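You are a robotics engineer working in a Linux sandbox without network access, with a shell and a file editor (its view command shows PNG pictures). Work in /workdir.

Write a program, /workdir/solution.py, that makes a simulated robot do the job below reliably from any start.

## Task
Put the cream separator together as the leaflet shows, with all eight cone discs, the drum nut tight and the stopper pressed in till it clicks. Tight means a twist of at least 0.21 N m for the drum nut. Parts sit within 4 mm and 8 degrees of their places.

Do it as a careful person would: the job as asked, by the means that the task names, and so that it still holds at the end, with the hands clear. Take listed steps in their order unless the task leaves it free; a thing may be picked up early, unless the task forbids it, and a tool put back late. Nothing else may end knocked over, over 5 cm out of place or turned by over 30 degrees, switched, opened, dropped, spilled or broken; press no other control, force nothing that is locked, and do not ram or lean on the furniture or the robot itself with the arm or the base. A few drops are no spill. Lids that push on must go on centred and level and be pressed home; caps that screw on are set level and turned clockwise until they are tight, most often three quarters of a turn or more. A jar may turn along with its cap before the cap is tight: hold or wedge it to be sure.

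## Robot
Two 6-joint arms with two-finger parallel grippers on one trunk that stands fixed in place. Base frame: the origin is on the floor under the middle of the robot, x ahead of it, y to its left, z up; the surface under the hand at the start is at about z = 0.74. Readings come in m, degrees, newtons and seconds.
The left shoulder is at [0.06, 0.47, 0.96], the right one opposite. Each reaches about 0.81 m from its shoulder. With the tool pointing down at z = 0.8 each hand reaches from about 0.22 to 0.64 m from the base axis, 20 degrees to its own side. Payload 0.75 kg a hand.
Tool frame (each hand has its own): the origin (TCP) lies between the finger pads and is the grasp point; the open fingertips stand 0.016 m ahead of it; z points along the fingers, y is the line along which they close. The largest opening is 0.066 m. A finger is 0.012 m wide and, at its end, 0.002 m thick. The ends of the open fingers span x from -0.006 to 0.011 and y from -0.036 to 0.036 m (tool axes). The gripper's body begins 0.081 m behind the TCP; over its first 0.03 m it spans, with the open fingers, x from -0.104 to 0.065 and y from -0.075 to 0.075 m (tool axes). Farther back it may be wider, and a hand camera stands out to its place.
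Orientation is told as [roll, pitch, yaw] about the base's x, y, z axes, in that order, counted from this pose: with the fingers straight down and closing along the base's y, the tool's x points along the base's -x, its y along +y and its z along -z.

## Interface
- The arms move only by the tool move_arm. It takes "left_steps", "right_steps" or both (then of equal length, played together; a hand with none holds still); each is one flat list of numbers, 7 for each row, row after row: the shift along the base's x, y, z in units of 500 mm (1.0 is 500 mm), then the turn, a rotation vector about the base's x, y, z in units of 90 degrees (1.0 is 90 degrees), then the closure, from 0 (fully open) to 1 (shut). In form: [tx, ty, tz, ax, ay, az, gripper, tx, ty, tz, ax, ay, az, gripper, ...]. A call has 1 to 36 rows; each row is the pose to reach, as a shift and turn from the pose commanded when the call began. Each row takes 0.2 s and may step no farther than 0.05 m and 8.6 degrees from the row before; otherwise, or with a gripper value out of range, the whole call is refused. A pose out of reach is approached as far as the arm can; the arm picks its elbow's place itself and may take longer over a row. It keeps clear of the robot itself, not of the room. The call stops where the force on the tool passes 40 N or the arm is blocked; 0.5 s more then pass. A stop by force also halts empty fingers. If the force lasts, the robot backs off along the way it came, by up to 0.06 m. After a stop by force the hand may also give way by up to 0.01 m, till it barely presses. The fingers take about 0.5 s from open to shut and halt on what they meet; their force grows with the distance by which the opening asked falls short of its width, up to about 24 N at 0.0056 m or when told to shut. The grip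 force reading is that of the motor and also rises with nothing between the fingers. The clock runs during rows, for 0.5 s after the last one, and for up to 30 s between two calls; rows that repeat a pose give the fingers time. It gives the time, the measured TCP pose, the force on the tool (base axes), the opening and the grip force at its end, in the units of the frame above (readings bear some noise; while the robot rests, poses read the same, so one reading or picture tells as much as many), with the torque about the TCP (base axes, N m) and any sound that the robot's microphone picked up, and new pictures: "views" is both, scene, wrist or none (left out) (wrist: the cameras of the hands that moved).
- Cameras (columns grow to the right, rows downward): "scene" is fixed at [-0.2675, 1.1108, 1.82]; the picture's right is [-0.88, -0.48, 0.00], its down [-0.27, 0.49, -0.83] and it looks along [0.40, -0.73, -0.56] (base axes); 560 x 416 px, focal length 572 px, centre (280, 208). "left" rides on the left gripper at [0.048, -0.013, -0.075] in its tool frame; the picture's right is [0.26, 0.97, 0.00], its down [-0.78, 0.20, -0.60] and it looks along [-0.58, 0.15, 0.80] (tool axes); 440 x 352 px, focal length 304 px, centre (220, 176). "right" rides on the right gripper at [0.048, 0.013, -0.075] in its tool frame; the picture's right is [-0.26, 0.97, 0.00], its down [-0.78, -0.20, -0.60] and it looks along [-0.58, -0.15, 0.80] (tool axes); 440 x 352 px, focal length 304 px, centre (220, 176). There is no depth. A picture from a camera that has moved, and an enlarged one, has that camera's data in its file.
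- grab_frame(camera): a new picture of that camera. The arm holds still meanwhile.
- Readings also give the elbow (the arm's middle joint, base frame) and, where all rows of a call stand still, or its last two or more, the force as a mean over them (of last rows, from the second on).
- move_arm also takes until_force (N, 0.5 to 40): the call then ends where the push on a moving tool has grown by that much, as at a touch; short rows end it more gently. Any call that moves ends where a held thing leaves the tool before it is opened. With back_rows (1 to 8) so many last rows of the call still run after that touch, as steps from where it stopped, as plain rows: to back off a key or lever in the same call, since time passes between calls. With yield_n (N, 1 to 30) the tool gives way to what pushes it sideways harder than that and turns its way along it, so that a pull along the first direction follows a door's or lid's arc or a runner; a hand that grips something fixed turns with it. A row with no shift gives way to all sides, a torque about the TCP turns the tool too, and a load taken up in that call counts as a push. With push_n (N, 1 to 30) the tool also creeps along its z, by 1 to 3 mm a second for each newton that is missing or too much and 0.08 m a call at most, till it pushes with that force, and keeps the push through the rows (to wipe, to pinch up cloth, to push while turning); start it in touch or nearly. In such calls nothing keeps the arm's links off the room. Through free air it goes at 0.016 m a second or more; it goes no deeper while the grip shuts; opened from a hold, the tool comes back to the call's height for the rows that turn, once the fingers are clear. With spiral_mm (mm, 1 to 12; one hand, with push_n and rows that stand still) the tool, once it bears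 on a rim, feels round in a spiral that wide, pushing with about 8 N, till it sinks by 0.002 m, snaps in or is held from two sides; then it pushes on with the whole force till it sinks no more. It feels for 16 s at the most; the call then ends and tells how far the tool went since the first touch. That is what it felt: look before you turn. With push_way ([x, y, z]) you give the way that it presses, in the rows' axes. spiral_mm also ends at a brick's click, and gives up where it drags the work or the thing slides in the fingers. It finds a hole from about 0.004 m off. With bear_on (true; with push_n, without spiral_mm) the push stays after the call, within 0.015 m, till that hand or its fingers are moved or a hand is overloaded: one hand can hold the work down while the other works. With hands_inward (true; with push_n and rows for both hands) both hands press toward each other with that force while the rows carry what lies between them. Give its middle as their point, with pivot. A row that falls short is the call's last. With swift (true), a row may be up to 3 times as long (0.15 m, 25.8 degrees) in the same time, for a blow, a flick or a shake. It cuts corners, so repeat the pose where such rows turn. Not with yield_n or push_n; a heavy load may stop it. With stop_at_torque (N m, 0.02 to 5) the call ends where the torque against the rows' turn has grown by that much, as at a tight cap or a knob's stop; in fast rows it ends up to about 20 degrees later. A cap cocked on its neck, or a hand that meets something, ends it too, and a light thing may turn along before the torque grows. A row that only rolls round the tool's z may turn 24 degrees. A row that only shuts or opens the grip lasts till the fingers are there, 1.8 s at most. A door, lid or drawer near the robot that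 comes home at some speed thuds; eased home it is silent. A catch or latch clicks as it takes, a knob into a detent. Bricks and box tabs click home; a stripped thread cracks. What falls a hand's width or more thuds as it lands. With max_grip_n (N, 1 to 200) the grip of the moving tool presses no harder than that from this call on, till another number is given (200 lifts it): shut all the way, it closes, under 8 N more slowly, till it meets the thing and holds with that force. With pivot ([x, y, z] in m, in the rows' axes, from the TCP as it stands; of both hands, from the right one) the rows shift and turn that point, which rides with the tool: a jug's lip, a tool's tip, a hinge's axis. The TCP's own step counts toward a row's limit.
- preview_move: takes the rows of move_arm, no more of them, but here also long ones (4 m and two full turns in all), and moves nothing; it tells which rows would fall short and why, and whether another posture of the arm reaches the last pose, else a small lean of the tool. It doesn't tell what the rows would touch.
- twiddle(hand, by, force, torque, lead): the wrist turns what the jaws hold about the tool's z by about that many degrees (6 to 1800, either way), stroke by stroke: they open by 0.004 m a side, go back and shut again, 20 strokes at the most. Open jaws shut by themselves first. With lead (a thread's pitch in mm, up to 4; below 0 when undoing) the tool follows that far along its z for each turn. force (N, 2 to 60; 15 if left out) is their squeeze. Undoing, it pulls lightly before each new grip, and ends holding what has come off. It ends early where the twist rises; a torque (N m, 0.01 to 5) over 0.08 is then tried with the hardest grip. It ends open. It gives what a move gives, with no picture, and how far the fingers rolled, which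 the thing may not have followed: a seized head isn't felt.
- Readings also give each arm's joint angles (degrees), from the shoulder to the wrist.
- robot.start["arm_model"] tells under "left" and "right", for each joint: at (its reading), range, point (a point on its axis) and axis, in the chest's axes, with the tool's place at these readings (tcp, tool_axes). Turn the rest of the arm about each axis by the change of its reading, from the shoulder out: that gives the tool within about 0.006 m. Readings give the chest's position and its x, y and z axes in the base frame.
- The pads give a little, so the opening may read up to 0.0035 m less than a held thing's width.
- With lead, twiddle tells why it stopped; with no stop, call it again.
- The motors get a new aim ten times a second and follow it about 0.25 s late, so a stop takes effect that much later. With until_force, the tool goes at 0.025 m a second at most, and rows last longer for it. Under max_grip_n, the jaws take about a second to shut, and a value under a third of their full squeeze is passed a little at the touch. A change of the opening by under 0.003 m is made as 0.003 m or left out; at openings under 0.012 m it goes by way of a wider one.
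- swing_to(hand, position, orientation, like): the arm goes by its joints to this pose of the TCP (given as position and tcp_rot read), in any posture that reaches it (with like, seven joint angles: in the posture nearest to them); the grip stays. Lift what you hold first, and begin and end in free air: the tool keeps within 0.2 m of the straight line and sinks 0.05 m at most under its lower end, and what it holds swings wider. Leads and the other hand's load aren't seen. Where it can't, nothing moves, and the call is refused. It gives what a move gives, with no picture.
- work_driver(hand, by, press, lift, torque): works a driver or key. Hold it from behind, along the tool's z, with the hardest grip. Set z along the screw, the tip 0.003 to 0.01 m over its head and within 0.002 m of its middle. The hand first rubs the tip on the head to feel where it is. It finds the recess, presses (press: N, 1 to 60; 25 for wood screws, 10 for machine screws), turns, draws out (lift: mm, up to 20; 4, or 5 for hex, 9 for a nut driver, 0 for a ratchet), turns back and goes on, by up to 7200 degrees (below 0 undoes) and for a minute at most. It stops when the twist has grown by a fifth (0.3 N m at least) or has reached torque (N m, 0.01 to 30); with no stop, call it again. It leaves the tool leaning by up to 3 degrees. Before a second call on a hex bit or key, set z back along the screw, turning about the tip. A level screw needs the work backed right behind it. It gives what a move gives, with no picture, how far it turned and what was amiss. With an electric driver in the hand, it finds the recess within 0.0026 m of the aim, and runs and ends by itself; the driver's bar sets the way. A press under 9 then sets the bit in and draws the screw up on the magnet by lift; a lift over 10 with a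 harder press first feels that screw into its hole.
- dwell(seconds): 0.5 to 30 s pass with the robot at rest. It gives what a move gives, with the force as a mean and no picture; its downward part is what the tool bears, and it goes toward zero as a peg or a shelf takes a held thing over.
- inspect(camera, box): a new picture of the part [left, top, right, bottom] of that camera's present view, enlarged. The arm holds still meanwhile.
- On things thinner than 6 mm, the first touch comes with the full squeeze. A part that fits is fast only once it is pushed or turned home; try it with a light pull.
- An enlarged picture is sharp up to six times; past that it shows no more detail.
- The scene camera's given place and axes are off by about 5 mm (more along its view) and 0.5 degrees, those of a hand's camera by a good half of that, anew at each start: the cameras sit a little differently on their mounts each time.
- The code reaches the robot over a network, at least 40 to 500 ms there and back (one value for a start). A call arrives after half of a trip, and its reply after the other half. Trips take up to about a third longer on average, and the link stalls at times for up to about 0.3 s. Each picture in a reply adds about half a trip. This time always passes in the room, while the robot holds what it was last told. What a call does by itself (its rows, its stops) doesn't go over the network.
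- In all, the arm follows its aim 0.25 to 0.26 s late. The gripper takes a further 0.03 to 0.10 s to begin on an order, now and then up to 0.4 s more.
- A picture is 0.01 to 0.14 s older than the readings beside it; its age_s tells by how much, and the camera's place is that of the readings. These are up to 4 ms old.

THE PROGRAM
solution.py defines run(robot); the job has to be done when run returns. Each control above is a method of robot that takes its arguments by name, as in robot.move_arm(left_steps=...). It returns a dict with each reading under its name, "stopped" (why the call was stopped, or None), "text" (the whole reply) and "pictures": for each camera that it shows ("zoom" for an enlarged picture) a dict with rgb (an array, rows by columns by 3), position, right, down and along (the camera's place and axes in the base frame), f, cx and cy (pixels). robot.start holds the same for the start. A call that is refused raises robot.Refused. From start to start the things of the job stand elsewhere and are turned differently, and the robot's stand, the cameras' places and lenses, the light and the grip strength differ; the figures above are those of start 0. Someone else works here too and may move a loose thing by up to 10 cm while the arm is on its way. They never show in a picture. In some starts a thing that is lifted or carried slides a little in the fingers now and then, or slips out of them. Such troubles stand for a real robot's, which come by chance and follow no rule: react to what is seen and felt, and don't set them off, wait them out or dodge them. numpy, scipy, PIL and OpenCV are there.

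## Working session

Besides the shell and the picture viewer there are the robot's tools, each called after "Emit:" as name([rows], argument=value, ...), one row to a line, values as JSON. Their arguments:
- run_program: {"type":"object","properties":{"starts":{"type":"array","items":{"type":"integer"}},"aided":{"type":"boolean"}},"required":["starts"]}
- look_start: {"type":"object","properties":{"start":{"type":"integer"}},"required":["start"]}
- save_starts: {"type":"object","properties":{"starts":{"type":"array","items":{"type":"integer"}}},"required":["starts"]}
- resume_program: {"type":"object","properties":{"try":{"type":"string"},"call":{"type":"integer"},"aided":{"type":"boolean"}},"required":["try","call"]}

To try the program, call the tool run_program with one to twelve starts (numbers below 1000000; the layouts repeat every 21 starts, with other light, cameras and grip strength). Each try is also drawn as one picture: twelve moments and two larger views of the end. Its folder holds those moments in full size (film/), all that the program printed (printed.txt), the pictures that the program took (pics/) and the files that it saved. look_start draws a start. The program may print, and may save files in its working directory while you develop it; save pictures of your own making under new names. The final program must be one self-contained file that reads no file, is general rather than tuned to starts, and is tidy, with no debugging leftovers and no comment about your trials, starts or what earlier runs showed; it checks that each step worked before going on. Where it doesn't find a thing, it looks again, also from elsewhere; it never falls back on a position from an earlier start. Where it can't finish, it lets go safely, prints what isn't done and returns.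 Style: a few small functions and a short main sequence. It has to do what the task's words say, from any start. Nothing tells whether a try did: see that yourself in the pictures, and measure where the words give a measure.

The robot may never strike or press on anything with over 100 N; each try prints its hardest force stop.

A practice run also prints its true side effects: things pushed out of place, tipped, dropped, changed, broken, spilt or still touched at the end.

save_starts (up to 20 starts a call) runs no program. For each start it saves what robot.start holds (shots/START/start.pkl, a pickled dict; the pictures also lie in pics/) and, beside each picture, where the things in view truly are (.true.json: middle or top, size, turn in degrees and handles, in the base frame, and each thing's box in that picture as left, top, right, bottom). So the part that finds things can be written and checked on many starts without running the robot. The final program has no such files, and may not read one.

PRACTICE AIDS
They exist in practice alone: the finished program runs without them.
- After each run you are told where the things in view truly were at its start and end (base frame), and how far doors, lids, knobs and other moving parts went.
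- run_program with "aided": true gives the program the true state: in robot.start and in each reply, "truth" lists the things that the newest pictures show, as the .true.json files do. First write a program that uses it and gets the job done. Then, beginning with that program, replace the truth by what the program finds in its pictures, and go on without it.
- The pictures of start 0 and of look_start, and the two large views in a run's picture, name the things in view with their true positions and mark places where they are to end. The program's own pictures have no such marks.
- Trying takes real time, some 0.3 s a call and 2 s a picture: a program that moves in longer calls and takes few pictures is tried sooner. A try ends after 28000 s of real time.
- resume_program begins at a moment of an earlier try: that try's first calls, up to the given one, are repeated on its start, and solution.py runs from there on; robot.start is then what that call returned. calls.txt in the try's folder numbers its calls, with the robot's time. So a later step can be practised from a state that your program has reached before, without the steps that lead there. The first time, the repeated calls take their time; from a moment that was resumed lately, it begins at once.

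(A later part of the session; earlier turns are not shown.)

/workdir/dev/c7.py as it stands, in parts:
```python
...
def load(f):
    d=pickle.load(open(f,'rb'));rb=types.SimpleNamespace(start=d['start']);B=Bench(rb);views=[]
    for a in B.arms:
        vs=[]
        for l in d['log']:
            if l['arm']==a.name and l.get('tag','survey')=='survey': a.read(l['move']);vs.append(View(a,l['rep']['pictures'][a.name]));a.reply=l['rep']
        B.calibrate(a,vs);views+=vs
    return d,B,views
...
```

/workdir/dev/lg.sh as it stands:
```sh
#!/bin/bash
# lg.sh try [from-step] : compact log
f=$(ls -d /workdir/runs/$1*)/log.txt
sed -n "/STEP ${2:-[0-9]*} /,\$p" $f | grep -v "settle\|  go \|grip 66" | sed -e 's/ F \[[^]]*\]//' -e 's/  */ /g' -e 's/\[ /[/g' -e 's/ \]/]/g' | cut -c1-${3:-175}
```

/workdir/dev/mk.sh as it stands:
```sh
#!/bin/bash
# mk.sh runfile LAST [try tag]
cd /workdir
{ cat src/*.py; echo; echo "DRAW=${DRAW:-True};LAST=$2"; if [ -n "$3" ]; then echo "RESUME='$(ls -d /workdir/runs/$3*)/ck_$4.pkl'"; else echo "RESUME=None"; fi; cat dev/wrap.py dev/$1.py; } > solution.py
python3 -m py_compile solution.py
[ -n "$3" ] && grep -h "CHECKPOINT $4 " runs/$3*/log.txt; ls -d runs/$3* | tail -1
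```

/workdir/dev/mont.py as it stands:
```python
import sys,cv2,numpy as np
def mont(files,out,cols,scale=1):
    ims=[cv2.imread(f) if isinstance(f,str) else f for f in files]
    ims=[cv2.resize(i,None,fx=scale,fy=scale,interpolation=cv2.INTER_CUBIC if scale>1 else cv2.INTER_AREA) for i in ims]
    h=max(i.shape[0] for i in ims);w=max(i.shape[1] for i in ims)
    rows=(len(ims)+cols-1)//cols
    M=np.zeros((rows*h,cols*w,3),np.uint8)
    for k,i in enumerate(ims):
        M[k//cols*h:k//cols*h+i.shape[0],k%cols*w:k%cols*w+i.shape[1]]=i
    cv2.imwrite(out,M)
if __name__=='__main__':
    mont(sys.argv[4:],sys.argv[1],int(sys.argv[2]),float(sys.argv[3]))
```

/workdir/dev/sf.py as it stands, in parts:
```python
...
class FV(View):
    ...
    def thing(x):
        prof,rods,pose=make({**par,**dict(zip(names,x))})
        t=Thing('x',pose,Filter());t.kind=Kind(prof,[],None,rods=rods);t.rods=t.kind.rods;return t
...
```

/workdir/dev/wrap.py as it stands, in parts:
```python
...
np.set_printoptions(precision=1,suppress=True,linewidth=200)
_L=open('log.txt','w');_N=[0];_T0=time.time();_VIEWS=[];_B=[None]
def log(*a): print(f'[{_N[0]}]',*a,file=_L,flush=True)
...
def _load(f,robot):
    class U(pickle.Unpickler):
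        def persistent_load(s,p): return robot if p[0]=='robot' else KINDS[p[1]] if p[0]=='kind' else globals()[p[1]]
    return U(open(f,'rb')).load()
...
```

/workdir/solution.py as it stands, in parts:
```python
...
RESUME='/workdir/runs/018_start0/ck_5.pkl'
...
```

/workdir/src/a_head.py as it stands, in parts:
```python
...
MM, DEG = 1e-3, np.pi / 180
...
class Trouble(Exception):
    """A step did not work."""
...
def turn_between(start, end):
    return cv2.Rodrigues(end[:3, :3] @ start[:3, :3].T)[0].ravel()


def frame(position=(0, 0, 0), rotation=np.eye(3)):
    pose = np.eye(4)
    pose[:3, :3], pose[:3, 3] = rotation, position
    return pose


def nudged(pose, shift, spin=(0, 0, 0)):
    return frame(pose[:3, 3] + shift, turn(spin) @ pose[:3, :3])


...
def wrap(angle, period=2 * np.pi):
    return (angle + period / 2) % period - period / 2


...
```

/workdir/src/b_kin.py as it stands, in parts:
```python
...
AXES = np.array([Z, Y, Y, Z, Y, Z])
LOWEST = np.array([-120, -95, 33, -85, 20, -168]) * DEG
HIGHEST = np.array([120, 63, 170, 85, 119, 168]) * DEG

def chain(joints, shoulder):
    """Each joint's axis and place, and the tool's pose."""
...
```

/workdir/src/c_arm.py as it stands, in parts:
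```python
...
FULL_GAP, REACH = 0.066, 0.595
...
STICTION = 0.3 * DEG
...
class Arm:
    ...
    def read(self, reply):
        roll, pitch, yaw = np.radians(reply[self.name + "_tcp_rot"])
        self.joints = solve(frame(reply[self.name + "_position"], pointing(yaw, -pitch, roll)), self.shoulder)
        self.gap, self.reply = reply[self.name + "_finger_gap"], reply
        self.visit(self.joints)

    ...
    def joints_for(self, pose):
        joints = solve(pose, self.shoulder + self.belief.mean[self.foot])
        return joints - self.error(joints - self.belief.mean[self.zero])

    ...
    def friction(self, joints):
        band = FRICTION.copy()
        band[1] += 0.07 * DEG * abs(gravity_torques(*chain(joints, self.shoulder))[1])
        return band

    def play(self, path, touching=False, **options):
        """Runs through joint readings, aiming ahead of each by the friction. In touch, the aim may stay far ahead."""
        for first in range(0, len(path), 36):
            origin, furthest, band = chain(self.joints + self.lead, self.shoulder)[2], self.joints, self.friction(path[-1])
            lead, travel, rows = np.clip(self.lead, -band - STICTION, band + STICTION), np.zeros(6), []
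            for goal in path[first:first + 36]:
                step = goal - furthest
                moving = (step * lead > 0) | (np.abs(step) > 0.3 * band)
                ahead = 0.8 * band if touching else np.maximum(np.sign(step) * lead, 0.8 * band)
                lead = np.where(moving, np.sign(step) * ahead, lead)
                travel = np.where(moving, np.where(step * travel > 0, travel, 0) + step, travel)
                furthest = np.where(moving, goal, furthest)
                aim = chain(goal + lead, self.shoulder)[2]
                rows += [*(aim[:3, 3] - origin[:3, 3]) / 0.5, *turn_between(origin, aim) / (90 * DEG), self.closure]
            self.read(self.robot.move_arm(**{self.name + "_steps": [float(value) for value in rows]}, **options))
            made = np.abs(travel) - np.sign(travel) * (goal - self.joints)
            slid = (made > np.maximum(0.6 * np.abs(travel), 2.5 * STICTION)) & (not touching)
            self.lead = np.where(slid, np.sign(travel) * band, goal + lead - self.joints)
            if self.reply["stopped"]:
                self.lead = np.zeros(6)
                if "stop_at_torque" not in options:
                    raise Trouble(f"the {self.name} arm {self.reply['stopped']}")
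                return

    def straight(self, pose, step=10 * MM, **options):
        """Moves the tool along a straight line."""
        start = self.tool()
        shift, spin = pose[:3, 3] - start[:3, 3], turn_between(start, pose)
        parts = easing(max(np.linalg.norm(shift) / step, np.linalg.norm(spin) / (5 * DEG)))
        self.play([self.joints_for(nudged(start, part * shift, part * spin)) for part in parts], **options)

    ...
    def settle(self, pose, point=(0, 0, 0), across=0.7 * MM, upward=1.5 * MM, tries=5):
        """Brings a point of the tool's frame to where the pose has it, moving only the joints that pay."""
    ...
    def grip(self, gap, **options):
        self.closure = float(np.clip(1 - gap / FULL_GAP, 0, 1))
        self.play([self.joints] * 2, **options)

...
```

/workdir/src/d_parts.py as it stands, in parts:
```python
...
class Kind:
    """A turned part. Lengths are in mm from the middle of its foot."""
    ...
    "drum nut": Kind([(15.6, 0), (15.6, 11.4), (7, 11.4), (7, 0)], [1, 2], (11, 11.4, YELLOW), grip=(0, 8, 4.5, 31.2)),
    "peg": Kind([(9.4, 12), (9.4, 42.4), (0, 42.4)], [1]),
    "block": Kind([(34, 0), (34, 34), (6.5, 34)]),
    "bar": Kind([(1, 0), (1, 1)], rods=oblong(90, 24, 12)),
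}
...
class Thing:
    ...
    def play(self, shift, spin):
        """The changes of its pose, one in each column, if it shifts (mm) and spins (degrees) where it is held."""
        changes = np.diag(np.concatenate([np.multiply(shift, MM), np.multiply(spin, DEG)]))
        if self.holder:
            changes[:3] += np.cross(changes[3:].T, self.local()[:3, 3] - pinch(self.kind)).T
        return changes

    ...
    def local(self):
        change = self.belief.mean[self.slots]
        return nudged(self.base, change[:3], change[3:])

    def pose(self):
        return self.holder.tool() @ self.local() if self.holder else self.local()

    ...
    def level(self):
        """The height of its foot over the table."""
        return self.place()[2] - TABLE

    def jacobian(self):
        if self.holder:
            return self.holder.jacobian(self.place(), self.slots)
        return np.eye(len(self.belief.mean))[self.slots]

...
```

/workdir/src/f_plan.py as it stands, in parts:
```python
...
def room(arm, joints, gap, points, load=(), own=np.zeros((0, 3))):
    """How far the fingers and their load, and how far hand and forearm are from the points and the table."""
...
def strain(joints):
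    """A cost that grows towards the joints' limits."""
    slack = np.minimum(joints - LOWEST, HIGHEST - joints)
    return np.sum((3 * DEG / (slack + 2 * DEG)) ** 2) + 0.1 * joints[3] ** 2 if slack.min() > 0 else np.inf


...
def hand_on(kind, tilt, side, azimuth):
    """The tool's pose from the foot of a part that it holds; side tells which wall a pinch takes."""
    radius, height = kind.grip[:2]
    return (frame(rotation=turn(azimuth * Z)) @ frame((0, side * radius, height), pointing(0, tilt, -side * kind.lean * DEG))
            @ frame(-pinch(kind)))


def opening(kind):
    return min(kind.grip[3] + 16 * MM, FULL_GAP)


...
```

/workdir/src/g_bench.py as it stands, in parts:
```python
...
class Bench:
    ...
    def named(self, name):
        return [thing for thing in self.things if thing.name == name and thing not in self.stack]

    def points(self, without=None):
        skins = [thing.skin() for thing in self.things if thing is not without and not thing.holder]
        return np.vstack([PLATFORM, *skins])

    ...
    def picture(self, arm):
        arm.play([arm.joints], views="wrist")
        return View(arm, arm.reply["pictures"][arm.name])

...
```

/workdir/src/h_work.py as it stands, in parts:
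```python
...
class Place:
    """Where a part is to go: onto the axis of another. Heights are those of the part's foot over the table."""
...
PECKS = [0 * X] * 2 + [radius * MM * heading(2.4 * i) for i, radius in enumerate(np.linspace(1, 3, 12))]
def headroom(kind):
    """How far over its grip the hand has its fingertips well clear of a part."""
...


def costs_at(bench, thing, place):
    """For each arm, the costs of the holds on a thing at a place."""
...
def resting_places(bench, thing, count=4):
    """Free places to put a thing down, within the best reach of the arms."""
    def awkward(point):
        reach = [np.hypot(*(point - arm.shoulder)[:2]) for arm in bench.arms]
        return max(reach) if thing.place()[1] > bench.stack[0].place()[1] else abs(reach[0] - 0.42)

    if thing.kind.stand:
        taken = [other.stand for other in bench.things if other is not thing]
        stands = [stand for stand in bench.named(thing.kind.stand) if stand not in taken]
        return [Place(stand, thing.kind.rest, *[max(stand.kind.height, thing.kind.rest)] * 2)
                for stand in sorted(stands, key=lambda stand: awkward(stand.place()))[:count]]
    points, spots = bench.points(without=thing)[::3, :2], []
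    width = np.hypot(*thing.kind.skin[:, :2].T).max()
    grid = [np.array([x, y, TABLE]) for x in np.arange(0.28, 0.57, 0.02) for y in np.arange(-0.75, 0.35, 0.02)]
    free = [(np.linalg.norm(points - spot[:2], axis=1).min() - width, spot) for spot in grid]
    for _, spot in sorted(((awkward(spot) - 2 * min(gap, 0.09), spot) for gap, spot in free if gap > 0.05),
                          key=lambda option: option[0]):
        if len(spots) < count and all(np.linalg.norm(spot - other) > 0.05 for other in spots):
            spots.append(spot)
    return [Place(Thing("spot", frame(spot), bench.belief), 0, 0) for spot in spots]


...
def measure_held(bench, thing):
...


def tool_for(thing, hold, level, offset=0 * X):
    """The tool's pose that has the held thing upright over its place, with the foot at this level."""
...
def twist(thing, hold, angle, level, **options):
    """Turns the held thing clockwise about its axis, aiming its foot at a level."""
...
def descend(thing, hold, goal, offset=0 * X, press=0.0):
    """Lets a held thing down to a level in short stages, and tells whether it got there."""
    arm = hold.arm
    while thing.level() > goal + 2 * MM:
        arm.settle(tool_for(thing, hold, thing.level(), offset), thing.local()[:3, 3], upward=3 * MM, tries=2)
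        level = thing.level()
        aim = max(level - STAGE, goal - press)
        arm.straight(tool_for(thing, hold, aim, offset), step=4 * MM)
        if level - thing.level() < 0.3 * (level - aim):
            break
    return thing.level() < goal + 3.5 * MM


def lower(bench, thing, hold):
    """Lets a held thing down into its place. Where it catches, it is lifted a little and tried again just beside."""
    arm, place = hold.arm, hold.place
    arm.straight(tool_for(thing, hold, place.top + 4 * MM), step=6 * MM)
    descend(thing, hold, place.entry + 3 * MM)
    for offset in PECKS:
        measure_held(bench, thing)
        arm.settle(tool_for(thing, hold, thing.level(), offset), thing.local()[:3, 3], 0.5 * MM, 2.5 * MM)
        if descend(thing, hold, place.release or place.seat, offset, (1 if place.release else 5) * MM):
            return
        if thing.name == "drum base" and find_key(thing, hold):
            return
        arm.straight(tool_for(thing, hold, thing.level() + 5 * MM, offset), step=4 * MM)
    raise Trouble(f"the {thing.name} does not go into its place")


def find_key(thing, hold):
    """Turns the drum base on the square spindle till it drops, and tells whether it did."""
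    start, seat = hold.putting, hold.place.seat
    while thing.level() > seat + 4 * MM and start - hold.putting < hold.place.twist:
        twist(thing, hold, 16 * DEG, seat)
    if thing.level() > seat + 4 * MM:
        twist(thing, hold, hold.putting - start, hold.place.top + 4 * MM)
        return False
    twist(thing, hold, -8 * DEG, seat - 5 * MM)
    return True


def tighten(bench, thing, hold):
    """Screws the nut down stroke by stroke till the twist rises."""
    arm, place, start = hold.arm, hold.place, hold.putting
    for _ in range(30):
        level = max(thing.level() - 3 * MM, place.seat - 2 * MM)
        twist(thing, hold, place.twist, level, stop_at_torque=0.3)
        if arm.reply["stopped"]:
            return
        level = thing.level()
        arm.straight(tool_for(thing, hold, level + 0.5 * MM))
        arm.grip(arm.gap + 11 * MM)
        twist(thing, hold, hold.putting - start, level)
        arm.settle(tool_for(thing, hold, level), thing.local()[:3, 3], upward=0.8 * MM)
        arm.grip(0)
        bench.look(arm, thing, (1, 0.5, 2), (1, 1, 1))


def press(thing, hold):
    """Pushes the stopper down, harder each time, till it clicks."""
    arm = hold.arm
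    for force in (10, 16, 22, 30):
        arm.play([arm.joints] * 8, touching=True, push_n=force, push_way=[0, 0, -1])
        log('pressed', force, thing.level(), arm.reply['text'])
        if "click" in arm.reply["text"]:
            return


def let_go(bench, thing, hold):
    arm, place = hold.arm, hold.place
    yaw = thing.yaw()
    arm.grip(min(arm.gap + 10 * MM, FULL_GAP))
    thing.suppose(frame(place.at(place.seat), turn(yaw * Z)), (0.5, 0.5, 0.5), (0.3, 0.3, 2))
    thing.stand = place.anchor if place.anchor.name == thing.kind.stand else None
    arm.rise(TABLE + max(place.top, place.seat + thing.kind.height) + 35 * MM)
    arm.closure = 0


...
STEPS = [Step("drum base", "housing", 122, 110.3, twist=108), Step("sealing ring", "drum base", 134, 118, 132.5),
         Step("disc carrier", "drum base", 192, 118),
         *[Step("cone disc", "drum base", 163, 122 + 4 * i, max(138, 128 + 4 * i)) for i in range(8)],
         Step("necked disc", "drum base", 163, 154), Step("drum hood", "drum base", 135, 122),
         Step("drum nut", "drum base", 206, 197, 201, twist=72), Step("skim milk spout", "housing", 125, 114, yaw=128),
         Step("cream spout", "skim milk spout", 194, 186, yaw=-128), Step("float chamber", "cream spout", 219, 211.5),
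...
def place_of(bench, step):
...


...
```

```bash
cd /workdir; sed -n '/^\[459\]/,/^\[488\]/p' runs/019_start0/log.txt | sed -e 's/  */ /g' | cut -c1-170; sed -n '/^\[259\]/,/^\[325\]/p' runs/019_start0/log.txt | grep -v settle| sed -e 's/  */ /g' | cut -c1-150;  python3 dev/mont.py /workdir/dev/m.png 3 0.62 runs/019_start0/look_0{446,461,469,487,489,496}.jpg
```

```text
[459] look left sup 0.65 size 480 sur 0 ch [ 0. -0. -0.3 -1. -0.3 0. ] cone disc rel [-231.9 420.7 64.7] lean [-0.3 0.6] | peg:0.30/176/1
[459] truth [0.241, 0.171, 0.813] [0.804, 0.823] yaw -87.0 tilt 0 est [0.2418, 0.1706, 0.8134]
[460] go left [-58. 41. 75. -7. 55. 30.] err [-1.6 1.6 -8.7] 2.7s
[461] look left sup 0.64 size 479 sur 0 ch [-0.1 -0. 0.3 0.7 -0.2 2.2] cone disc rel [-140. 257. 53.8] lean [-0.6 -2.4] | hous:0.43/253/1 peg:0.42/195/0
[461] truth [0.333, 0.006, 0.802] [0.791, 0.813] yaw 8.0 tilt 3 est [0.3336, 0.0065, 0.8025]
[462] straight to z 56.6 err [ 3.7 -2.5 4.3] F [0.3, -2.4, 3.5] gap 56.9 foot 50.7
[464] settle [ 3.9 -2.5 0. ] -> [ 4. 1.2 -0.1] rot [ 1.1 -1. -0.2] calls 2 F [-1.0, 1.4, 1.9]
[465] straight to z 55.6 err [ 4.2 -1.3 3.6] F [-1.6, -1.0, 2.0] gap 56.9 foot 49.0
[467] settle [ 4.5 -1.3 0. ] -> [2.8 2.2 0. ] rot [ 1.2 -0.6 -0.4] calls 2 F [-5.2, 7.5, 1.9]
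[468] straight to z 55.6 err [ 5.3 -1.4 4. ] F [-2.6, 2.8, 2.9] gap 56.9 foot 49.4
[469] look left sup 0.67 size 480 sur 0 ch [ 0. 0. -0. 0.3 0.1 2.2] cone disc rel [-131.4 252.2 49.8] lean [-2.5 -0.1] | hous:0.42/267/0 peg:0.41/190/1
[469] truth [0.342, 0.002, 0.798] [0.788, 0.808] yaw 7.0 tilt 2 est [0.342, 0.002, 0.7985]
[474] settle [ 9.5 -1.5 0. ] -> [ 5.5 -2. 1.7] rot [ 0.4 -0.8 -0.4] calls 5 F [1.0, -2.2, 1.0]
[476] settle [ 5.5 -2. 0. ] -> [3.1 1.3 0.2] rot [ 1.4 -0.1 -0.9] calls 2 F [-7.8, 9.2, 1.0]
[477] straight to z 49.8 err [ 5.5 -1.7 4.4] F [1.6, -1.7, 2.4] gap 56.9 foot 44.0
[479] settle [ 5.7 -1.7 0. ] -> [ 2.7 2.3 -1.9] rot [ 0.7 -0.6 -0.7] calls 2 F [-1.6, 1.1, 2.0]
[480] straight to z 40.3 err [3.3 1.9 1.5] F [1.5, -1.4, 3.5] gap 56.9 foot 31.6
[482] settle [3.6 2. 0. ] -> [ 0.6 2.6 -3.3] rot [ 0.7 -0.7 -0.5] calls 2 F [-4.1, 7.6, 2.8]
[483] straight to z 27.2 err [ 2.2 -0.9 5.9] F [-7.4, 11.8, 8.8] gap 56.9 foot 22.9
[484] grip 66.0 -> 66.0 0.1 moved [ 3.6 1.5 -3.2]
[486] go left [-58. 36. 71. -0. 73. 39.] err [ 2.3 -2.9 1.5] 0.5s
[487] look left sup 0.34 size 419 sur 1 ch [ 6.4 -1.3 -5.5 1.4 1. -0.6] cone disc rel [-134.5 252.5 16.5] lean [ 1. -1.4] | hous:0.54/260/1 peg:0.41/65/1 peg:0.48/143/0 p
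[487] truth [0.339, 0.004, 0.774] [0.75, 0.799] yaw 8.0 tilt 36 est [0.3395, 0.0022, 0.7653]
[488] go left [-62. 26. 89. 3. 55. -15.] err [2.2 4.1 2. ] 0.8s
[259] CHECKPOINT 5 109s
[259] STEP 5 cone disc
[259] plan cone disc [0.247, -0.001, 0.763] right cost 3.1 tilt 20 side 1 az 168 84 to drum base [ 0.5 -0.2 0.8] 0.8s
[260] grip 66.0 -> 66.0 0.0 moved [0.2 0.1 1. ]
[262] go right [ 61. 43. 72. 21. 72. -115.] err [-1.6 -6.4 24. ] 2.6s
[263] look right sup 0.62 size 336 sur 0 ch [-0.1 0.1 0.6 -0.1 0.1 -1.3] cone disc rel [-226.6 249.8 23.3] lean [ 0.1 -0. ] | disc:0.50/406/13
[263] truth [0.246, 0.0, 0.771] [0.762, 0.78] yaw -88.0 tilt 0 est [0.2472, -0.0006, 0.772]
[264] straight to z 61.9 err [ 5.4 6.7 27.7] F [-3.7, -10.3, 1.4] gap 66.0 
[270] straight to z 34.2 err [ 1.1 2.3 25.2] F [-3.9, -6.9, 2.3] gap 66.0 
[276] look right sup 0.71 size 381 sur 0 ch [ 0.7 -0.3 0. -0.3 -0.3 0.2] cone disc rel [-225.9 249.5 23.3] lean [-0.3 0.3] | 
[276] truth [0.246, 0.0, 0.771] [0.762, 0.78] yaw -88.0 tilt 0 est [0.2479, -0.0008, 0.7721]
[282] grip 0.0 -> 0.0 18.5 moved [ 2.6 3.4 13.9]
[282] TROUBLE the fingers missed the cone disc
[283] grip 66.0 -> 65.9 0.1 moved [ 4.1 5.6 13.3]
[285] grip 66.0 -> 65.9 0.0 moved [0.3 0.2 1.6]
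[286] go right [ 60. 33. 65. 0. 82. -109.] err [-2.7 0.1 1.7] 0.5s
[288] grip 66.0 -> 65.9 0.0 moved [ 0.1 -0.1 0.3]
[289] go right [ 44. 30. 80. 21. 75. -106.] err [0.5 2.2 2.6] 0.6s
[291] grip 66.0 -> 65.9 0.0 moved [-0. -0.1 -0. ]
[292] go right [ 76. 33. 63. -18. 91. -68.] err [ 1. -1.2 0.2] 0.8s
[293] plan cone disc [0.248, -0.001, 0.762] right cost 2.7 tilt 20 side 1 az 168 0 to drum base [ 0.5 -0.2 0.8] 0.7s
[294] grip 66.0 -> 65.9 0.1 moved [0.3 0.4 0.4]
[295] go right [ 61. 43. 72. 21. 72. -115.] err [-1.8 -0.9 0.3] 0.8s
[296] look right sup 0.67 size 363 sur 0 ch [-0.3 0.3 -0. -0. -0.1 -0.9] cone disc rel [-226.4 250. 22.4] lean [-0.1 0.1] | 
[296] truth [0.246, 0.0, 0.771] [0.762, 0.78] yaw -88.0 tilt 0 est [0.2474, -0.0003, 0.7712]
[297] straight to z 61.1 err [ 0.1 -1.5 0.2] F [-4.5, -8.8, 3.6] gap 65.9 
[299] straight to z 33.4 err [0.4 1.8 3.2] F [-2.9, -6.4, 3.5] gap 65.9 
[301] look right sup 0.65 size 440 sur 0 ch [ 0. -0. -0.2 -0.1 0.1 -0.2] cone disc rel [-226.4 250. 22.3] lean [-0.1 0.2] | 
[301] truth [0.246, 0.0, 0.771] [0.762, 0.78] yaw -88.0 tilt 0 est [0.2474, -0.0003, 0.771]
[302] grip 0.0 -> 56.0 24.0 moved [ 0.2 -1. -0.4]
[304] look right sup 0.62 size 488 sur 0 ch [ 0.2 0.1 -0.2 0.1 -0.2 -0. ] cone disc rel [-228.5 247.5 61.2] lean [0.6 0.8] | peg:0.06/72/1
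[304] truth [0.244, -0.003, 0.81] [0.8, 0.819] yaw -88.0 tilt 1 est [0.2453, -0.0027, 0.81]
[306] go right [ 32. 11. 93. -12. 59. 37.] err [-2. -2.2 1.9] 4.5s
[307] look right sup 0.64 size 488 sur 0 ch [ 0.1 -0.1 0.2 0. 0.2 -0. ] cone disc rel [ -1.7 -2.8 229.5] lean [-0.2 0.6] | hous:0.77/195/0 base:0.85/1
[307] truth [0.471, -0.253, 0.977] [0.968, 0.987] yaw 105.0 tilt 1 est [0.472, -0.253, 0.9782]
[308] straight to z 220.2 err [0.6 0.7 1.7] F [1.1, 0.8, 4.3] gap 56.0 foot 211.3
[311] straight to z 207.6 err [ 0.3 -1.4 1.1] F [0.0, 0.7, 3.9] gap 56.0 foot 198.0
[314] straight to z 194.3 err [-0.3 -0.6 3.1] F [1.8, 0.2, 3.7] gap 56.0 foot 186.7
[315] straight to z 185.3 err [0.7 0.3 1.8] F [1.6, -0.3, 4.0] gap 56.0 foot 176.5
[316] straight to z 176.6 err [-1.5 1.7 0.1] F [0.1, 1.2, 3.1] gap 56.0 foot 166.1
[317] look right sup 0.60 size 396 sur 0 ch [ 0.2 0.1 -0.1 -0.3 0.3 -0. ] cone disc rel [ -1.4 1.8 165.9] lean [ 0.4 -0.4] | hous:0.69/204/1 base:0.67
[317] truth [0.472, -0.249, 0.914] [0.905, 0.923] yaw 105.0 tilt 0 est [0.4725, -0.2485, 0.9146]
[319] straight to z 163.8 err [-0.6 -0.2 0.6] F [0.7, -0.2, 5.7] gap 56.0 foot 153.7
[320] straight to z 152.4 err [ 0.7 -0. 1.5] F [2.8, 0.3, 3.9] gap 55.9 foot 143.2
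[321] straight to z 147.6 err [-1.1 1.2 -0.4] F [1.5, 1.4, 3.7] gap 55.9 foot 136.6
[322] grip 65.9 -> 65.9 0.0 moved [ 0.1 0.1 -0.1]
[324] go right [34. 8. 95. -6. 69. 36.] err [ 0.1 -0.4 2.6] 0.4s
[325] look right sup 0.60 size 385 sur 1 ch [-0.7 0.8 2.4 -0.2 -0.3 0. ] cone disc rel [ -0.5 1.1 132.4] lean [-0.3 0.2] | hous:0.68/827/0 base:0.64/7
```

View /workdir/dev/m.png

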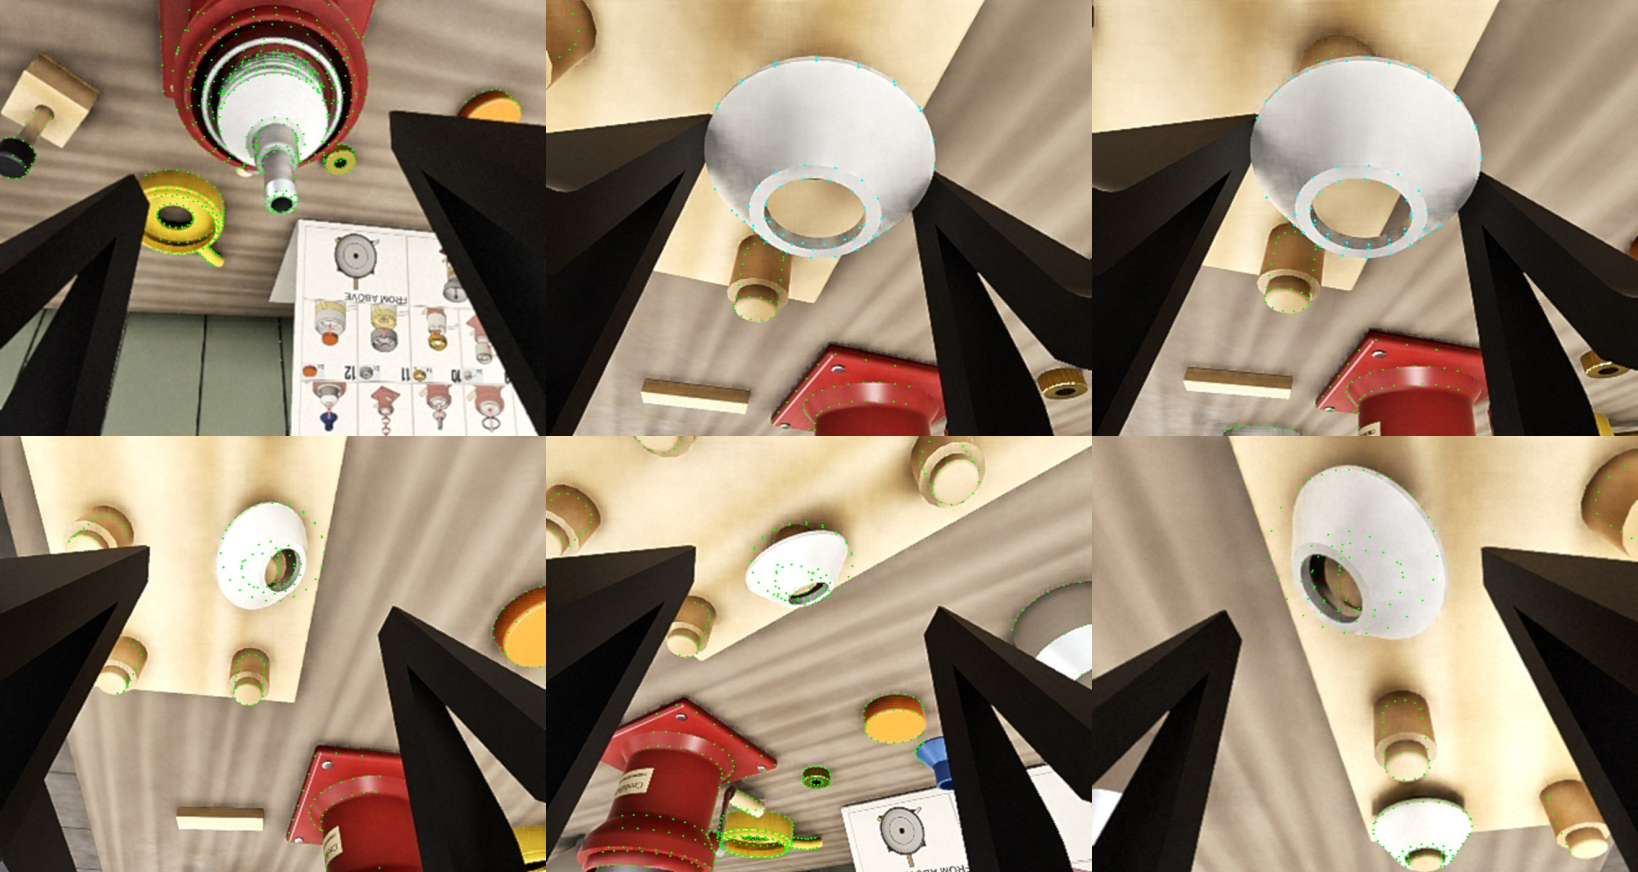

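```bash
cd /workdir; python3 - <<'EOF'
def sub(f,a,b,n=1):
    s=open(f).read(); assert a in s,(f,a); open(f,'w').write(s.replace(a,b,n))
sub('src/c_arm.py','''            origin, furthest, band = chain(self.joints + self.lead, self.shoulder)[2], self.joints, self.friction(path[-1])
            lead, travel, rows = np.clip(self.lead, -band - STICTION, band + STICTION), np.zeros(6), []
''','''            furthest, band = self.joints, self.friction(path[-1])
            lead, travel, rows = np.clip(self.lead, -band - STICTION, band + STICTION), np.zeros(6), []
            origin = chain(self.joints + (self.lead if touching else lead), self.shoulder)[2]
''')
sub('src/c_arm.py','''"""Runs through joint readings, aiming ahead of each by the friction. In touch, the aim may stay far ahead."""''',
'''"""Runs through joint readings, aiming ahead of each by the friction.

        Where the aim lies further ahead than friction explains, that is taken for sag, or in touch for a push.
        """''')
sub('src/d_parts.py','Kind([(9.4, 12), (9.4, 42.4), (0, 42.4)], [1])','Kind([(13.6, 12), (13.6, 38), (9.4, 38), (9.4, 42.4), (0, 42.4)], [1])')
s=open('src/h_work.py').read()
a=s.index('def lower(');b=s.index('def find_key(')
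s=s[:a]+'''def lower(bench, thing, hold):
    """Lets a held thing down into its place. Where it catches, it is lifted a little and tried again just beside."""
    arm, place = hold.arm, hold.place
    goal = place.release or place.seat
    arm.straight(tool_for(thing, hold, place.top + 4 * MM), step=6 * MM)
    descend(thing, hold, place.entry + 3 * MM)
    for offset in PECKS:
        measure_held(bench, thing)
        arm.settle(tool_for(thing, hold, thing.level(), offset), thing.local()[:3, 3], 0.5 * MM, 2.5 * MM, tries=6)
        descend(thing, hold, goal, offset, (1 if place.release else 4) * MM)
        if thing.name == "drum base":
            find_key(thing, hold)
        measure_held(bench, thing)
        if thing.level() + thing.kind.radius * thing.lean() < goal + 4.5 * MM:
            return
        arm.straight(tool_for(thing, hold, thing.level() + 5 * MM, offset), step=4 * MM, touching=True)
    raise Trouble(f"the {thing.name} does not go into its place")


'''+s[b:]
s=s.replace('''            break
    return thing.level() < goal + 3.5 * MM
''','''            return
''').replace('in short stages, and tells whether it got there.','in short stages, or till it catches.')
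s=s.replace('''        twist(thing, hold, hold.putting - start, hold.place.top + 4 * MM)
        return False
    twist(thing, hold, -8 * DEG, seat - 5 * MM)
    return True
''','''        twist(thing, hold, hold.putting - start, hold.place.top + 4 * MM)
    elif hold.putting != start:
        twist(thing, hold, -8 * DEG, seat - 5 * MM)
''').replace(', and tells whether it did.','.')
s=s.replace('arm.grip(min(arm.gap + 10 * MM, FULL_GAP))','arm.grip(min(arm.gap + 10 * MM, FULL_GAP), touching=True)')
s=s.replace('arm.straight(tool_for(thing, hold, level + 0.5 * MM))','arm.straight(tool_for(thing, hold, level + 0.5 * MM), touching=True)')
s=s.replace('Place(stand, thing.kind.rest, *[max(stand.kind.height, thing.kind.rest)] * 2)','Place(stand, thing.kind.rest, stand.kind.height, thing.kind.rest + 4.5 * MM)')
open('src/h_work.py','w').write(s)
sub('src/d_parts.py','''    def jacobian(self):
        if self.holder''','''    def lean(self):
        return np.arccos(min(self.pose()[2, 2], 1))

    def jacobian(self):
        if self.holder''')
sub('src/d_parts.py','Kind([(1, 0), (1, 1)], rods','Kind([(1, 11), (1, 12)], rods')
sub('src/g_bench.py','''        arm.play([arm.joints], views="wrist")
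        return''','''        arm.read(arm.robot.grab_frame(camera=arm.name))
        return''') if False else None
EOF
grep -n "grab_frame" -r dev/*.py | head -3; cat runs/019_start0/calls.txt | sed -n '262,266p'
```

```text
dev/e4.py:10:            r=robot.grab_frame(camera=a.name)
dev/explib.py:63:        r=s.r.inspect(camera=cam or s.n,box=box) if box else s.r.grab_frame(camera=cam or s.n)
262 486.8 s move_arm
263 487.9 s move_arm
264 490.6 s move_arm
265 491.6 s move_arm
266 492.8 s move_arm
```

```bash
cd /workdir; python3 - <<'EOF'
def sub(f,a,b,n=1):
    s=open(f).read(); assert a in s,(f,a); open(f,'w').write(s.replace(a,b,n))
s=open('src/c_arm.py').read()
a=s.index('    def play(');b=s.index('    def straight(')
s=s[:a]+'''    def send(self, rows, **options):
        steps = [float(value) for row in rows for value in (*row, self.closure)]
        self.read(self.robot.move_arm(**{self.name + "_steps": steps}, **options))
        if self.reply["stopped"]:
            self.lead = np.zeros(6)
            if "torque" not in self.reply["stopped"]:
                raise Trouble(f"the {self.name} arm stopped: {self.reply['stopped']}")

    def stay(self, rows=1, **options):
        aim = self.joints + self.lead
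        self.send(np.zeros((rows, 6)), **options)
        self.lead = aim - self.joints

    def play(self, path, touching=False, **options):
        """Runs through joint readings, aiming ahead of each by the friction.

        Where the aim lies further ahead than friction explains, that is taken for sag, or in touch for a push.
        """
        for first in range(0, len(path), 36):
            furthest, band = self.joints, self.friction(path[-1])
            lead, travel, rows = np.clip(self.lead, -band - STICTION, band + STICTION), np.zeros(6), []
            origin = chain(self.joints + (self.lead if touching else lead), self.shoulder)[2]
            for goal in path[first:first + 36]:
                step = goal - furthest
                moving = (step * lead > 0) | (np.abs(step) > 0.3 * band)
                ahead = 0.8 * band if touching else np.maximum(np.sign(step) * lead, 0.8 * band)
                lead = np.where(moving, np.sign(step) * ahead, lead)
                travel = np.where(moving, np.where(step * travel > 0, travel, 0) + step, travel)
                furthest = np.where(moving, goal, furthest)
                aim = chain(goal + lead, self.shoulder)[2]
                rows.append([*(aim[:3, 3] - origin[:3, 3]) / 0.5, *turn_between(origin, aim) / (90 * DEG)])
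            self.send(rows, **options)
            if self.reply["stopped"]:
                return
            made = np.abs(travel) - np.sign(travel) * (goal - self.joints)
            slid = (made > np.maximum(0.6 * np.abs(travel), 2.5 * STICTION)) & (not touching)
            self.lead = np.where(slid, np.sign(travel) * band, goal + lead - self.joints)

    def ease(self):
        """Stops pushing on what the tool touches."""
        self.play([self.joints], touching=True)

'''+s[b:]
s=s.replace('self.play([self.joints] * 2, **options)','self.stay(2, **options)')
open('src/c_arm.py','w').write(s)
sub('src/g_bench.py','arm.play([arm.joints], views="wrist")','arm.stay(views="wrist")')
sub('src/h_work.py','''            find_key(thing, hold)
        measure_held''','''            find_key(thing, hold)
        arm.ease()
        measure_held''')
sub('src/h_work.py','offset), step=4 * MM, touching=True)\n    raise','offset), step=4 * MM)\n    raise')
sub('src/h_work.py','FULL_GAP), touching=True)','FULL_GAP))')
sub('src/h_work.py','arm.play([arm.joints] * 8, touching=True, push_n','arm.stay(8, push_n')
EOF
DRAW=True dev/mk.sh r1 14 019 9
```

```text
[446] CHECKPOINT 9 246s
runs/019_start0
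```

Emit:
resume_program(try="019_start0", call=446, aided=true)

```text
start 0: the program crashed; ended at 1071 s after 146 calls; force stops 0; side effects: none; picture: runs/020_start0/film.png
truly, at the start (base frame, m): drum base middle [0.257, -0.197, 0.787], turned -101.0 degrees; sealing ring middle [0.329, -0.301, 0.754], turned -83.0 degrees; disc carrier middle [0.436, -0.054, 0.769], turned -20.0 degrees; cone disc middle [0.239, 0.172, 0.771], turned -88.0 degrees; cone disc middle [0.243, 0.086, 0.771], turned -88.0 degrees; cone disc middle [0.246, 0.0, 0.771], turned -88.0 degrees; cone disc middle [0.25, -0.086, 0.771], turned -88.0 degrees; cone disc middle [0.325, 0.175, 0.771], turned -88.0 degrees; cone disc middle [0.329, 0.089, 0.771], turned -88.0 degrees; cone disc middle [0.332, 0.003, 0.771], turned -88.0 degrees; cone disc middle [0.336, -0.083, 0.771], turned -88.0 degrees; necked top disc middle [0.615, -0.008, 0.759], turned -7.0 degrees; drum hood middle [0.486, 0.125, 0.777], turned -179.0 degrees; skim milk spout middle [0.352, -0.483, 0.779], turned 139.0 degrees; cream spout middle [0.707, -0.306, 0.756], turned 31.0 degrees; float chamber middle [0.38, -0.819, 0.76], turned -28.0 degrees
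truly, at the end (base frame, m): drum base middle [0.473, -0.25, 0.897], turned -91.0 degrees; sealing ring middle [0.474, -0.25, 0.86], turned -55.0 degrees; disc carrier middle [0.473, -0.25, 0.887], turned -20.0 degrees; cone disc middle [0.474, -0.249, 0.895], turned -26.0 degrees; cone disc middle [0.473, -0.251, 0.887], turned 153.0 degrees; cone disc middle [0.473, -0.25, 0.879], turned 103.0 degrees; cone disc middle [0.473, -0.25, 0.871], turned 103.0 degrees; cone disc middle [0.474, -0.251, 0.899], turned -98.0 degrees; cone disc middle [0.473, -0.25, 0.891], turned -114.0 degrees; cone disc middle [0.474, -0.251, 0.883], turned -136.0 degrees; cone disc middle [0.473, -0.25, 0.875], turned 152.0 degrees; necked top disc middle [0.615, -0.008, 0.759], turned -7.0 degrees; drum hood middle [0.486, 0.125, 0.777], turned -179.0 degrees; skim milk spout middle [0.352, -0.483, 0.779], turned 139.0 degrees; cream spout middle [0.707, -0.306, 0.756], turned 31.0 degrees; float chamber middle [0.38, -0.819, 0.76], turned -28.0 degrees
Traceback (most recent call last):
  File "solution.py", line 1486, in run
    assemble(bench,STEPS[i])
    ~~~~~~~~^^^^^^^^^^^^^^^^
  File "solution.py", line 1356, in assemble
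    hold = plan(bench, thing, place)
  File "solution.py", line 1423, in <lambda>
    g=lambda *a,**k: w(f,*a,**k)
                     ~^^^^^^^^^^
  File "solution.py", line 1466, in _
    t=time.time();h=f(*a,**k);log(' plan',a[1].name,a[1].place().round(3).tolist(),h.arm.name,f'cost {h.cost:.1f} tilt {h.tilt/DEG:.0f} side {h.side} az {h.taking/DEG:.0f} {h.putting/DEG:.0f} to {h.place.anchor.name} {h.place.anchor.place().round(2)} {time.time()-t:.1f}s');return h
                    ~^^^^^^^^
  File "solution.py", line 1163, in plan
    raise Trouble(f"there is no way to take hold of the {thing.name}")
<run_path>.Trouble: there is no way to take hold of the necked disc
```

```bash
cd /workdir; dev/lg.sh 020 | grep  "plan\|TROUBLE\|STOP\|CHECK" ; cat > dev/ld.py <<'EOF'
import glob,os,sys
os.chdir('/tmp')
src=''.join(open(f).read() for f in sorted(glob.glob('/workdir/src/*.py')))+'\nDRAW=False;LAST=0;RESUME=None\n'+open('/workdir/dev/wrap.py').read().replace("_L=open('log.txt','w')","_L=sys.stdout")
exec(src,globals())
def ld(run,name): return _load(glob.glob(f'/workdir/runs/{run}*/{name}.pkl')[0],None)
EOF
cat > /tmp/t.py <<'EOF'
exec(open('/workdir/dev/ld.py').read())
b,_,_=ld('020','ck_11');t=b.named('necked disc')[0]
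tk=costs_at(b,t,Place(t,t.level(),0));pt=costs_at(b,t,place_of(b,STEPS[11]))
for a in b.arms: print(a.name,tk[a].min(axis=(1,2)),pt[a].min(axis=(1,2)))
a=b.right;pts=b.points(without=t)
for tilt in (30,40,50,60):
  for az in (24,36,48):
    pose=frame(t.place())@hand_on(t.kind,tilt*DEG,1,az*DEG);lo=a.joints_for(pose);hi=a.joints_for(nudged(pose,headroom(t.kind)*Z))
    tp,bd=room(a,lo,opening(t.kind),pts)
    print(tilt,az,(lo/DEG).round(),(hi/DEG).round(),tp.min()/MM,bd/MM)
print(np.round(b.belief.mean[a.zero]/DEG,1))
EOF
python3 /tmp/t.py; python3 -c "
import pickle;s=pickle.load(open('/workdir/shots/0/start.pkl','rb'));print([ (j['range']) for j in s['arm_model']['right']['joints']] if 'joints' in s['arm_model']['right'] else s['arm_model']['right'])"
```

```text
[446] plan cone disc [0.24, 0.171, 0.762] left cost 5.2 tilt 10 side 1 az 180 276 to peg [0.3 0. 0.7] 2.0s
[481] plan cone disc [0.334, 0.003, 0.764] right cost 1.4 tilt 10 side 1 az 84 48 to drum base [0.5 -0.2 0.8] 0.7s
[518] CHECKPOINT 10 197s
[518] plan cone disc [0.326, 0.175, 0.762] left cost 4.7 tilt 0 side 1 az 276 276 to peg [0.3 0. 0.7] 1.8s
[553] plan cone disc [0.333, 0.003, 0.764] right cost 1.3 tilt 0 side 1 az 96 84 to drum base [0.5 -0.2 0.8] 0.6s
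[592] CHECKPOINT 11 270s
right [inf inf inf inf inf inf inf inf inf inf] [0.7 0.5 0.5 0.4 0.4 0.4 0.4 0.5 0.7 0.9]
left [inf inf inf inf inf inf inf inf inf inf] [inf inf inf inf inf inf inf inf inf inf]
30 24 [ 42.  79.  12. -10.  61.  20.] [ 42.  76.  12. -10.  64.  20.] 30.633574801522226 [ 62.8  32.9 100.   62.9  53.6]
30 36 [40. 79. 12. -2. 59.  5.] [40. 76. 12. -2. 63.  4.] 27.64693172868702 [ 62.6  34.8 100.   64.8  41.3]
30 48 [ 38.  79.  12.   6.  59. -12.] [ 38.  76.  12.   6.  63. -11.] 19.444627145142526 [ 73.7  35.7 100.   66.7  27.3]
40 24 [ 43.  73.  28. -18.  42.  28.] [ 43.  69.  29. -17.  45.  27.] 38.914609496993776 [41.7 16.5 81.8 48.8 61.6]
40 36 [40. 70. 34. -5. 36.  7.] [40. 66. 35. -4. 39.  7.] 34.524765900534724 [41.4 16.6 81.6 49.2 45.8]
40 48 [ 38.  71.  33.  11.  37. -17.] [ 38.  67.  33.  10.  41. -16.] 27.998420789697857 [41.7 17.7 81.7 49.8 24.6]
50 24 [ 44.  67.  47. -40.  24.  51.] [ 44.  62.  48. -36.  26.  46.] 30.67830564815429 [32.5  4.3 70.  37.5 63.1]
50 36 [ 41.  65.  51. -14.  15.  16.] [ 41.  60.  52. -11.  18.  14.] 27.319593708539514 [32.7  4.8 66.2 37.7 41.9]
50 48 [ 37.  65.  50.  28.  17. -34.] [ 37.  61.  52.  24.  20. -30.] 22.315230736559528 [32.4 10.8 67.1 37.9 19.7]
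60 24 [ 45.  65.  56. -88.  18.  98.] [ 45.  60.  58. -79.  18.  89.] 21.450227292256823 [23.2 -7.  62.1 25.7 50.4]
60 36 [  41.   63.   60. -126.    5.  128.] [ 41.  59.  62. -92.   4.  95.] 19.266878368415668 [23.3 -6.9 58.8 20.8 23.3]
60 48 [  37.   64.   59.  103.   10. -109.] [ 37.  59.  61.  87.   9. -92.] 15.95342950520396 [23.4 -4.4 58.7  5.6  0.9]
[ 0.1  0.4 -0.2 -0.4  0.1  0.4]
{'at': [51.5, 14.25, 0.0, 71.42, 0.02, 95.5, 51.2], 'range': [[-175.0, 175.0], [-104.0, 70.0], [0.0, 0.0], [2.0, 178.0], [-175.0, 175.0], [-105.0, 126.0], [-175.0, 175.0]], 'point': [[0.06, -0.47, -0.0481], [0.06, -0.47, 0.0], [0.06, -0.47, 0.0], [0.1419, -0.367, 0.2761], [0.2661, -0.2109, 0.2912], [0.3281, -0.1329, 0.2987], [0.3268, -0.1346, 0.194]], 'axis': [[0.0, 0.0, 1.0], [-0.7826, 0.6225, 0.0], [0.0, 0.0, 0.0], [-0.7826, 0.6225, 0.0], [0.6207, 0.7804, 0.0755], [-0.7826, 0.6225, 0.0003], [-0.0129, -0.0158, -0.9998]], 'slides': [False, False, False, False, False, False, False], 'tcp': [0.3256, -0.1361, 0.099], 'tool_axes': [[-0.9999, -0.0043, 0.0122], [-0.0045, 0.9999, -0.0157], [-0.0121, -0.0158, -0.9998]]}
```

```bash
cd /workdir; cat dev/off.py dev/c7.py; ls runs/007_start2 | head; df -h /workdir | tail -1; nproc
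```

```text
import pickle,sys,glob,time,types
import numpy as np,cv2
sys.path.insert(0,'dev')
from mont import mont
np.set_printoptions(precision=2,suppress=True,linewidth=200)
exec(''.join(open(f).read() for f in sorted(glob.glob('src/*.py'))))
TN={'necked top disc':'necked disc','milk float':'float','milk tank':'bowl','tank stopper':'stopper'}
def truth_of(tl):
    o=[]
    for t in tl:
        c=np.array(t['centre'])
        if 'spout' in t['name']: c=c-(t['size'][0]-.108)/2*heading(t['yaw']*DEG)
        o.append((TN.get(t['name'],t['name']),c,t['yaw']))
    return o
def draw(view,things,scale=2,mask=True):
    im=cv2.resize(view.rgb[...,::-1],None,fx=scale,fy=scale,interpolation=cv2.INTER_CUBIC).copy()
    if mask:
        e=cv2.resize(view.free,None,fx=scale,fy=scale,interpolation=cv2.INTER_NEAREST);im[e!=cv2.erode(e,np.ones((2,2)))]=(255,128,0)
    for t in things:
        P,_=view.outline(t,things)
        for u in view.project(P,view.camera()): cv2.circle(im,tuple(int(x) for x in np.round(((u+.5)*scale-.5)*16)),12,(0,255,0),-1,cv2.LINE_AA,4)
    return im
exec(open('dev/off.py').read())
def load(f):
    d=pickle.load(open(f,'rb'));rb=types.SimpleNamespace(start=d['start']);B=Bench(rb);views=[]
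    for a in B.arms:
        vs=[]
        for l in d['log']:
            if l['arm']==a.name and l.get('tag','survey')=='survey': a.read(l['move']);vs.append(View(a,l['rep']['pictures'][a.name]));a.reply=l['rep']
        B.calibrate(a,vs);views+=vs
    return d,B,views
if __name__=='__main__':
    d,B,views=load(f'runs/007_start{sys.argv[1]}/log.pkl')
    T=truth_of(d['start']['truth']);t00=time.time()
    L=B.likeness
    def lk(*a):
        r=L(*a);print(f'{r:.2f}',end=' ');return r
    B.likeness=lk
    for name in ['housing']+LOOSE:
        th=Thing(name,np.eye(4),B.belief);t0=time.time();ok=B.find(th,views);print(name,ok,round(time.time()-t0,1))
    print(time.time()-t00)
    for th in B.things:
        e=[((th.place()-c)[:2]*1e3,y) for n,c,y in T if n==th.name]
        if th.name!='peg': print(th.name,th.place().round(4).tolist(),round(bearing(th.pose()[:3,0])/DEG,1),min(e,key=lambda x:np.linalg.norm(x[0])) if e else '')
    pickle.dump(B,open(f'/tmp/bench{sys.argv[1]}.pkl','wb'))
calls.txt
film
film.png
log.pkl
pics
printed.txt
solution.py
/dev/vda        252G  2.1G   80G   3% /
2
```

```bash
cd /workdir; sed -i 's/LOWEST = np.array(\[-120, -95, 33, -85, 20, -168\])/LOWEST = np.array([-120, -95, 33, -85, 13, -168])/; s/HIGHEST = np.array(\[120, 63, 170/HIGHEST = np.array([120, 68, 170/' src/b_kin.py; sed -i 's/^TILTS = .*/TILTS = np.array([-40, -30, -20, -10, 0, 10, 20, 30, 38, 45, 50, 55]) * DEG/' src/f_plan.py
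python3 - <<'EOF'
def sub(f,a,b,n=1):
    s=open(f).read(); assert a in s,(f,a); open(f,'w').write(s.replace(a,b,n))
sub('/workdir/src/f_plan.py','+ 0.1 * joints[3] ** 2 if','+ 0.1 * joints[3] ** 2 + 0.02 / joints[4] ** 2 if')
EOF
DRAW=True dev/mk.sh r1 14 020 11
```

```text
[592] CHECKPOINT 11 270s
runs/020_start0
```

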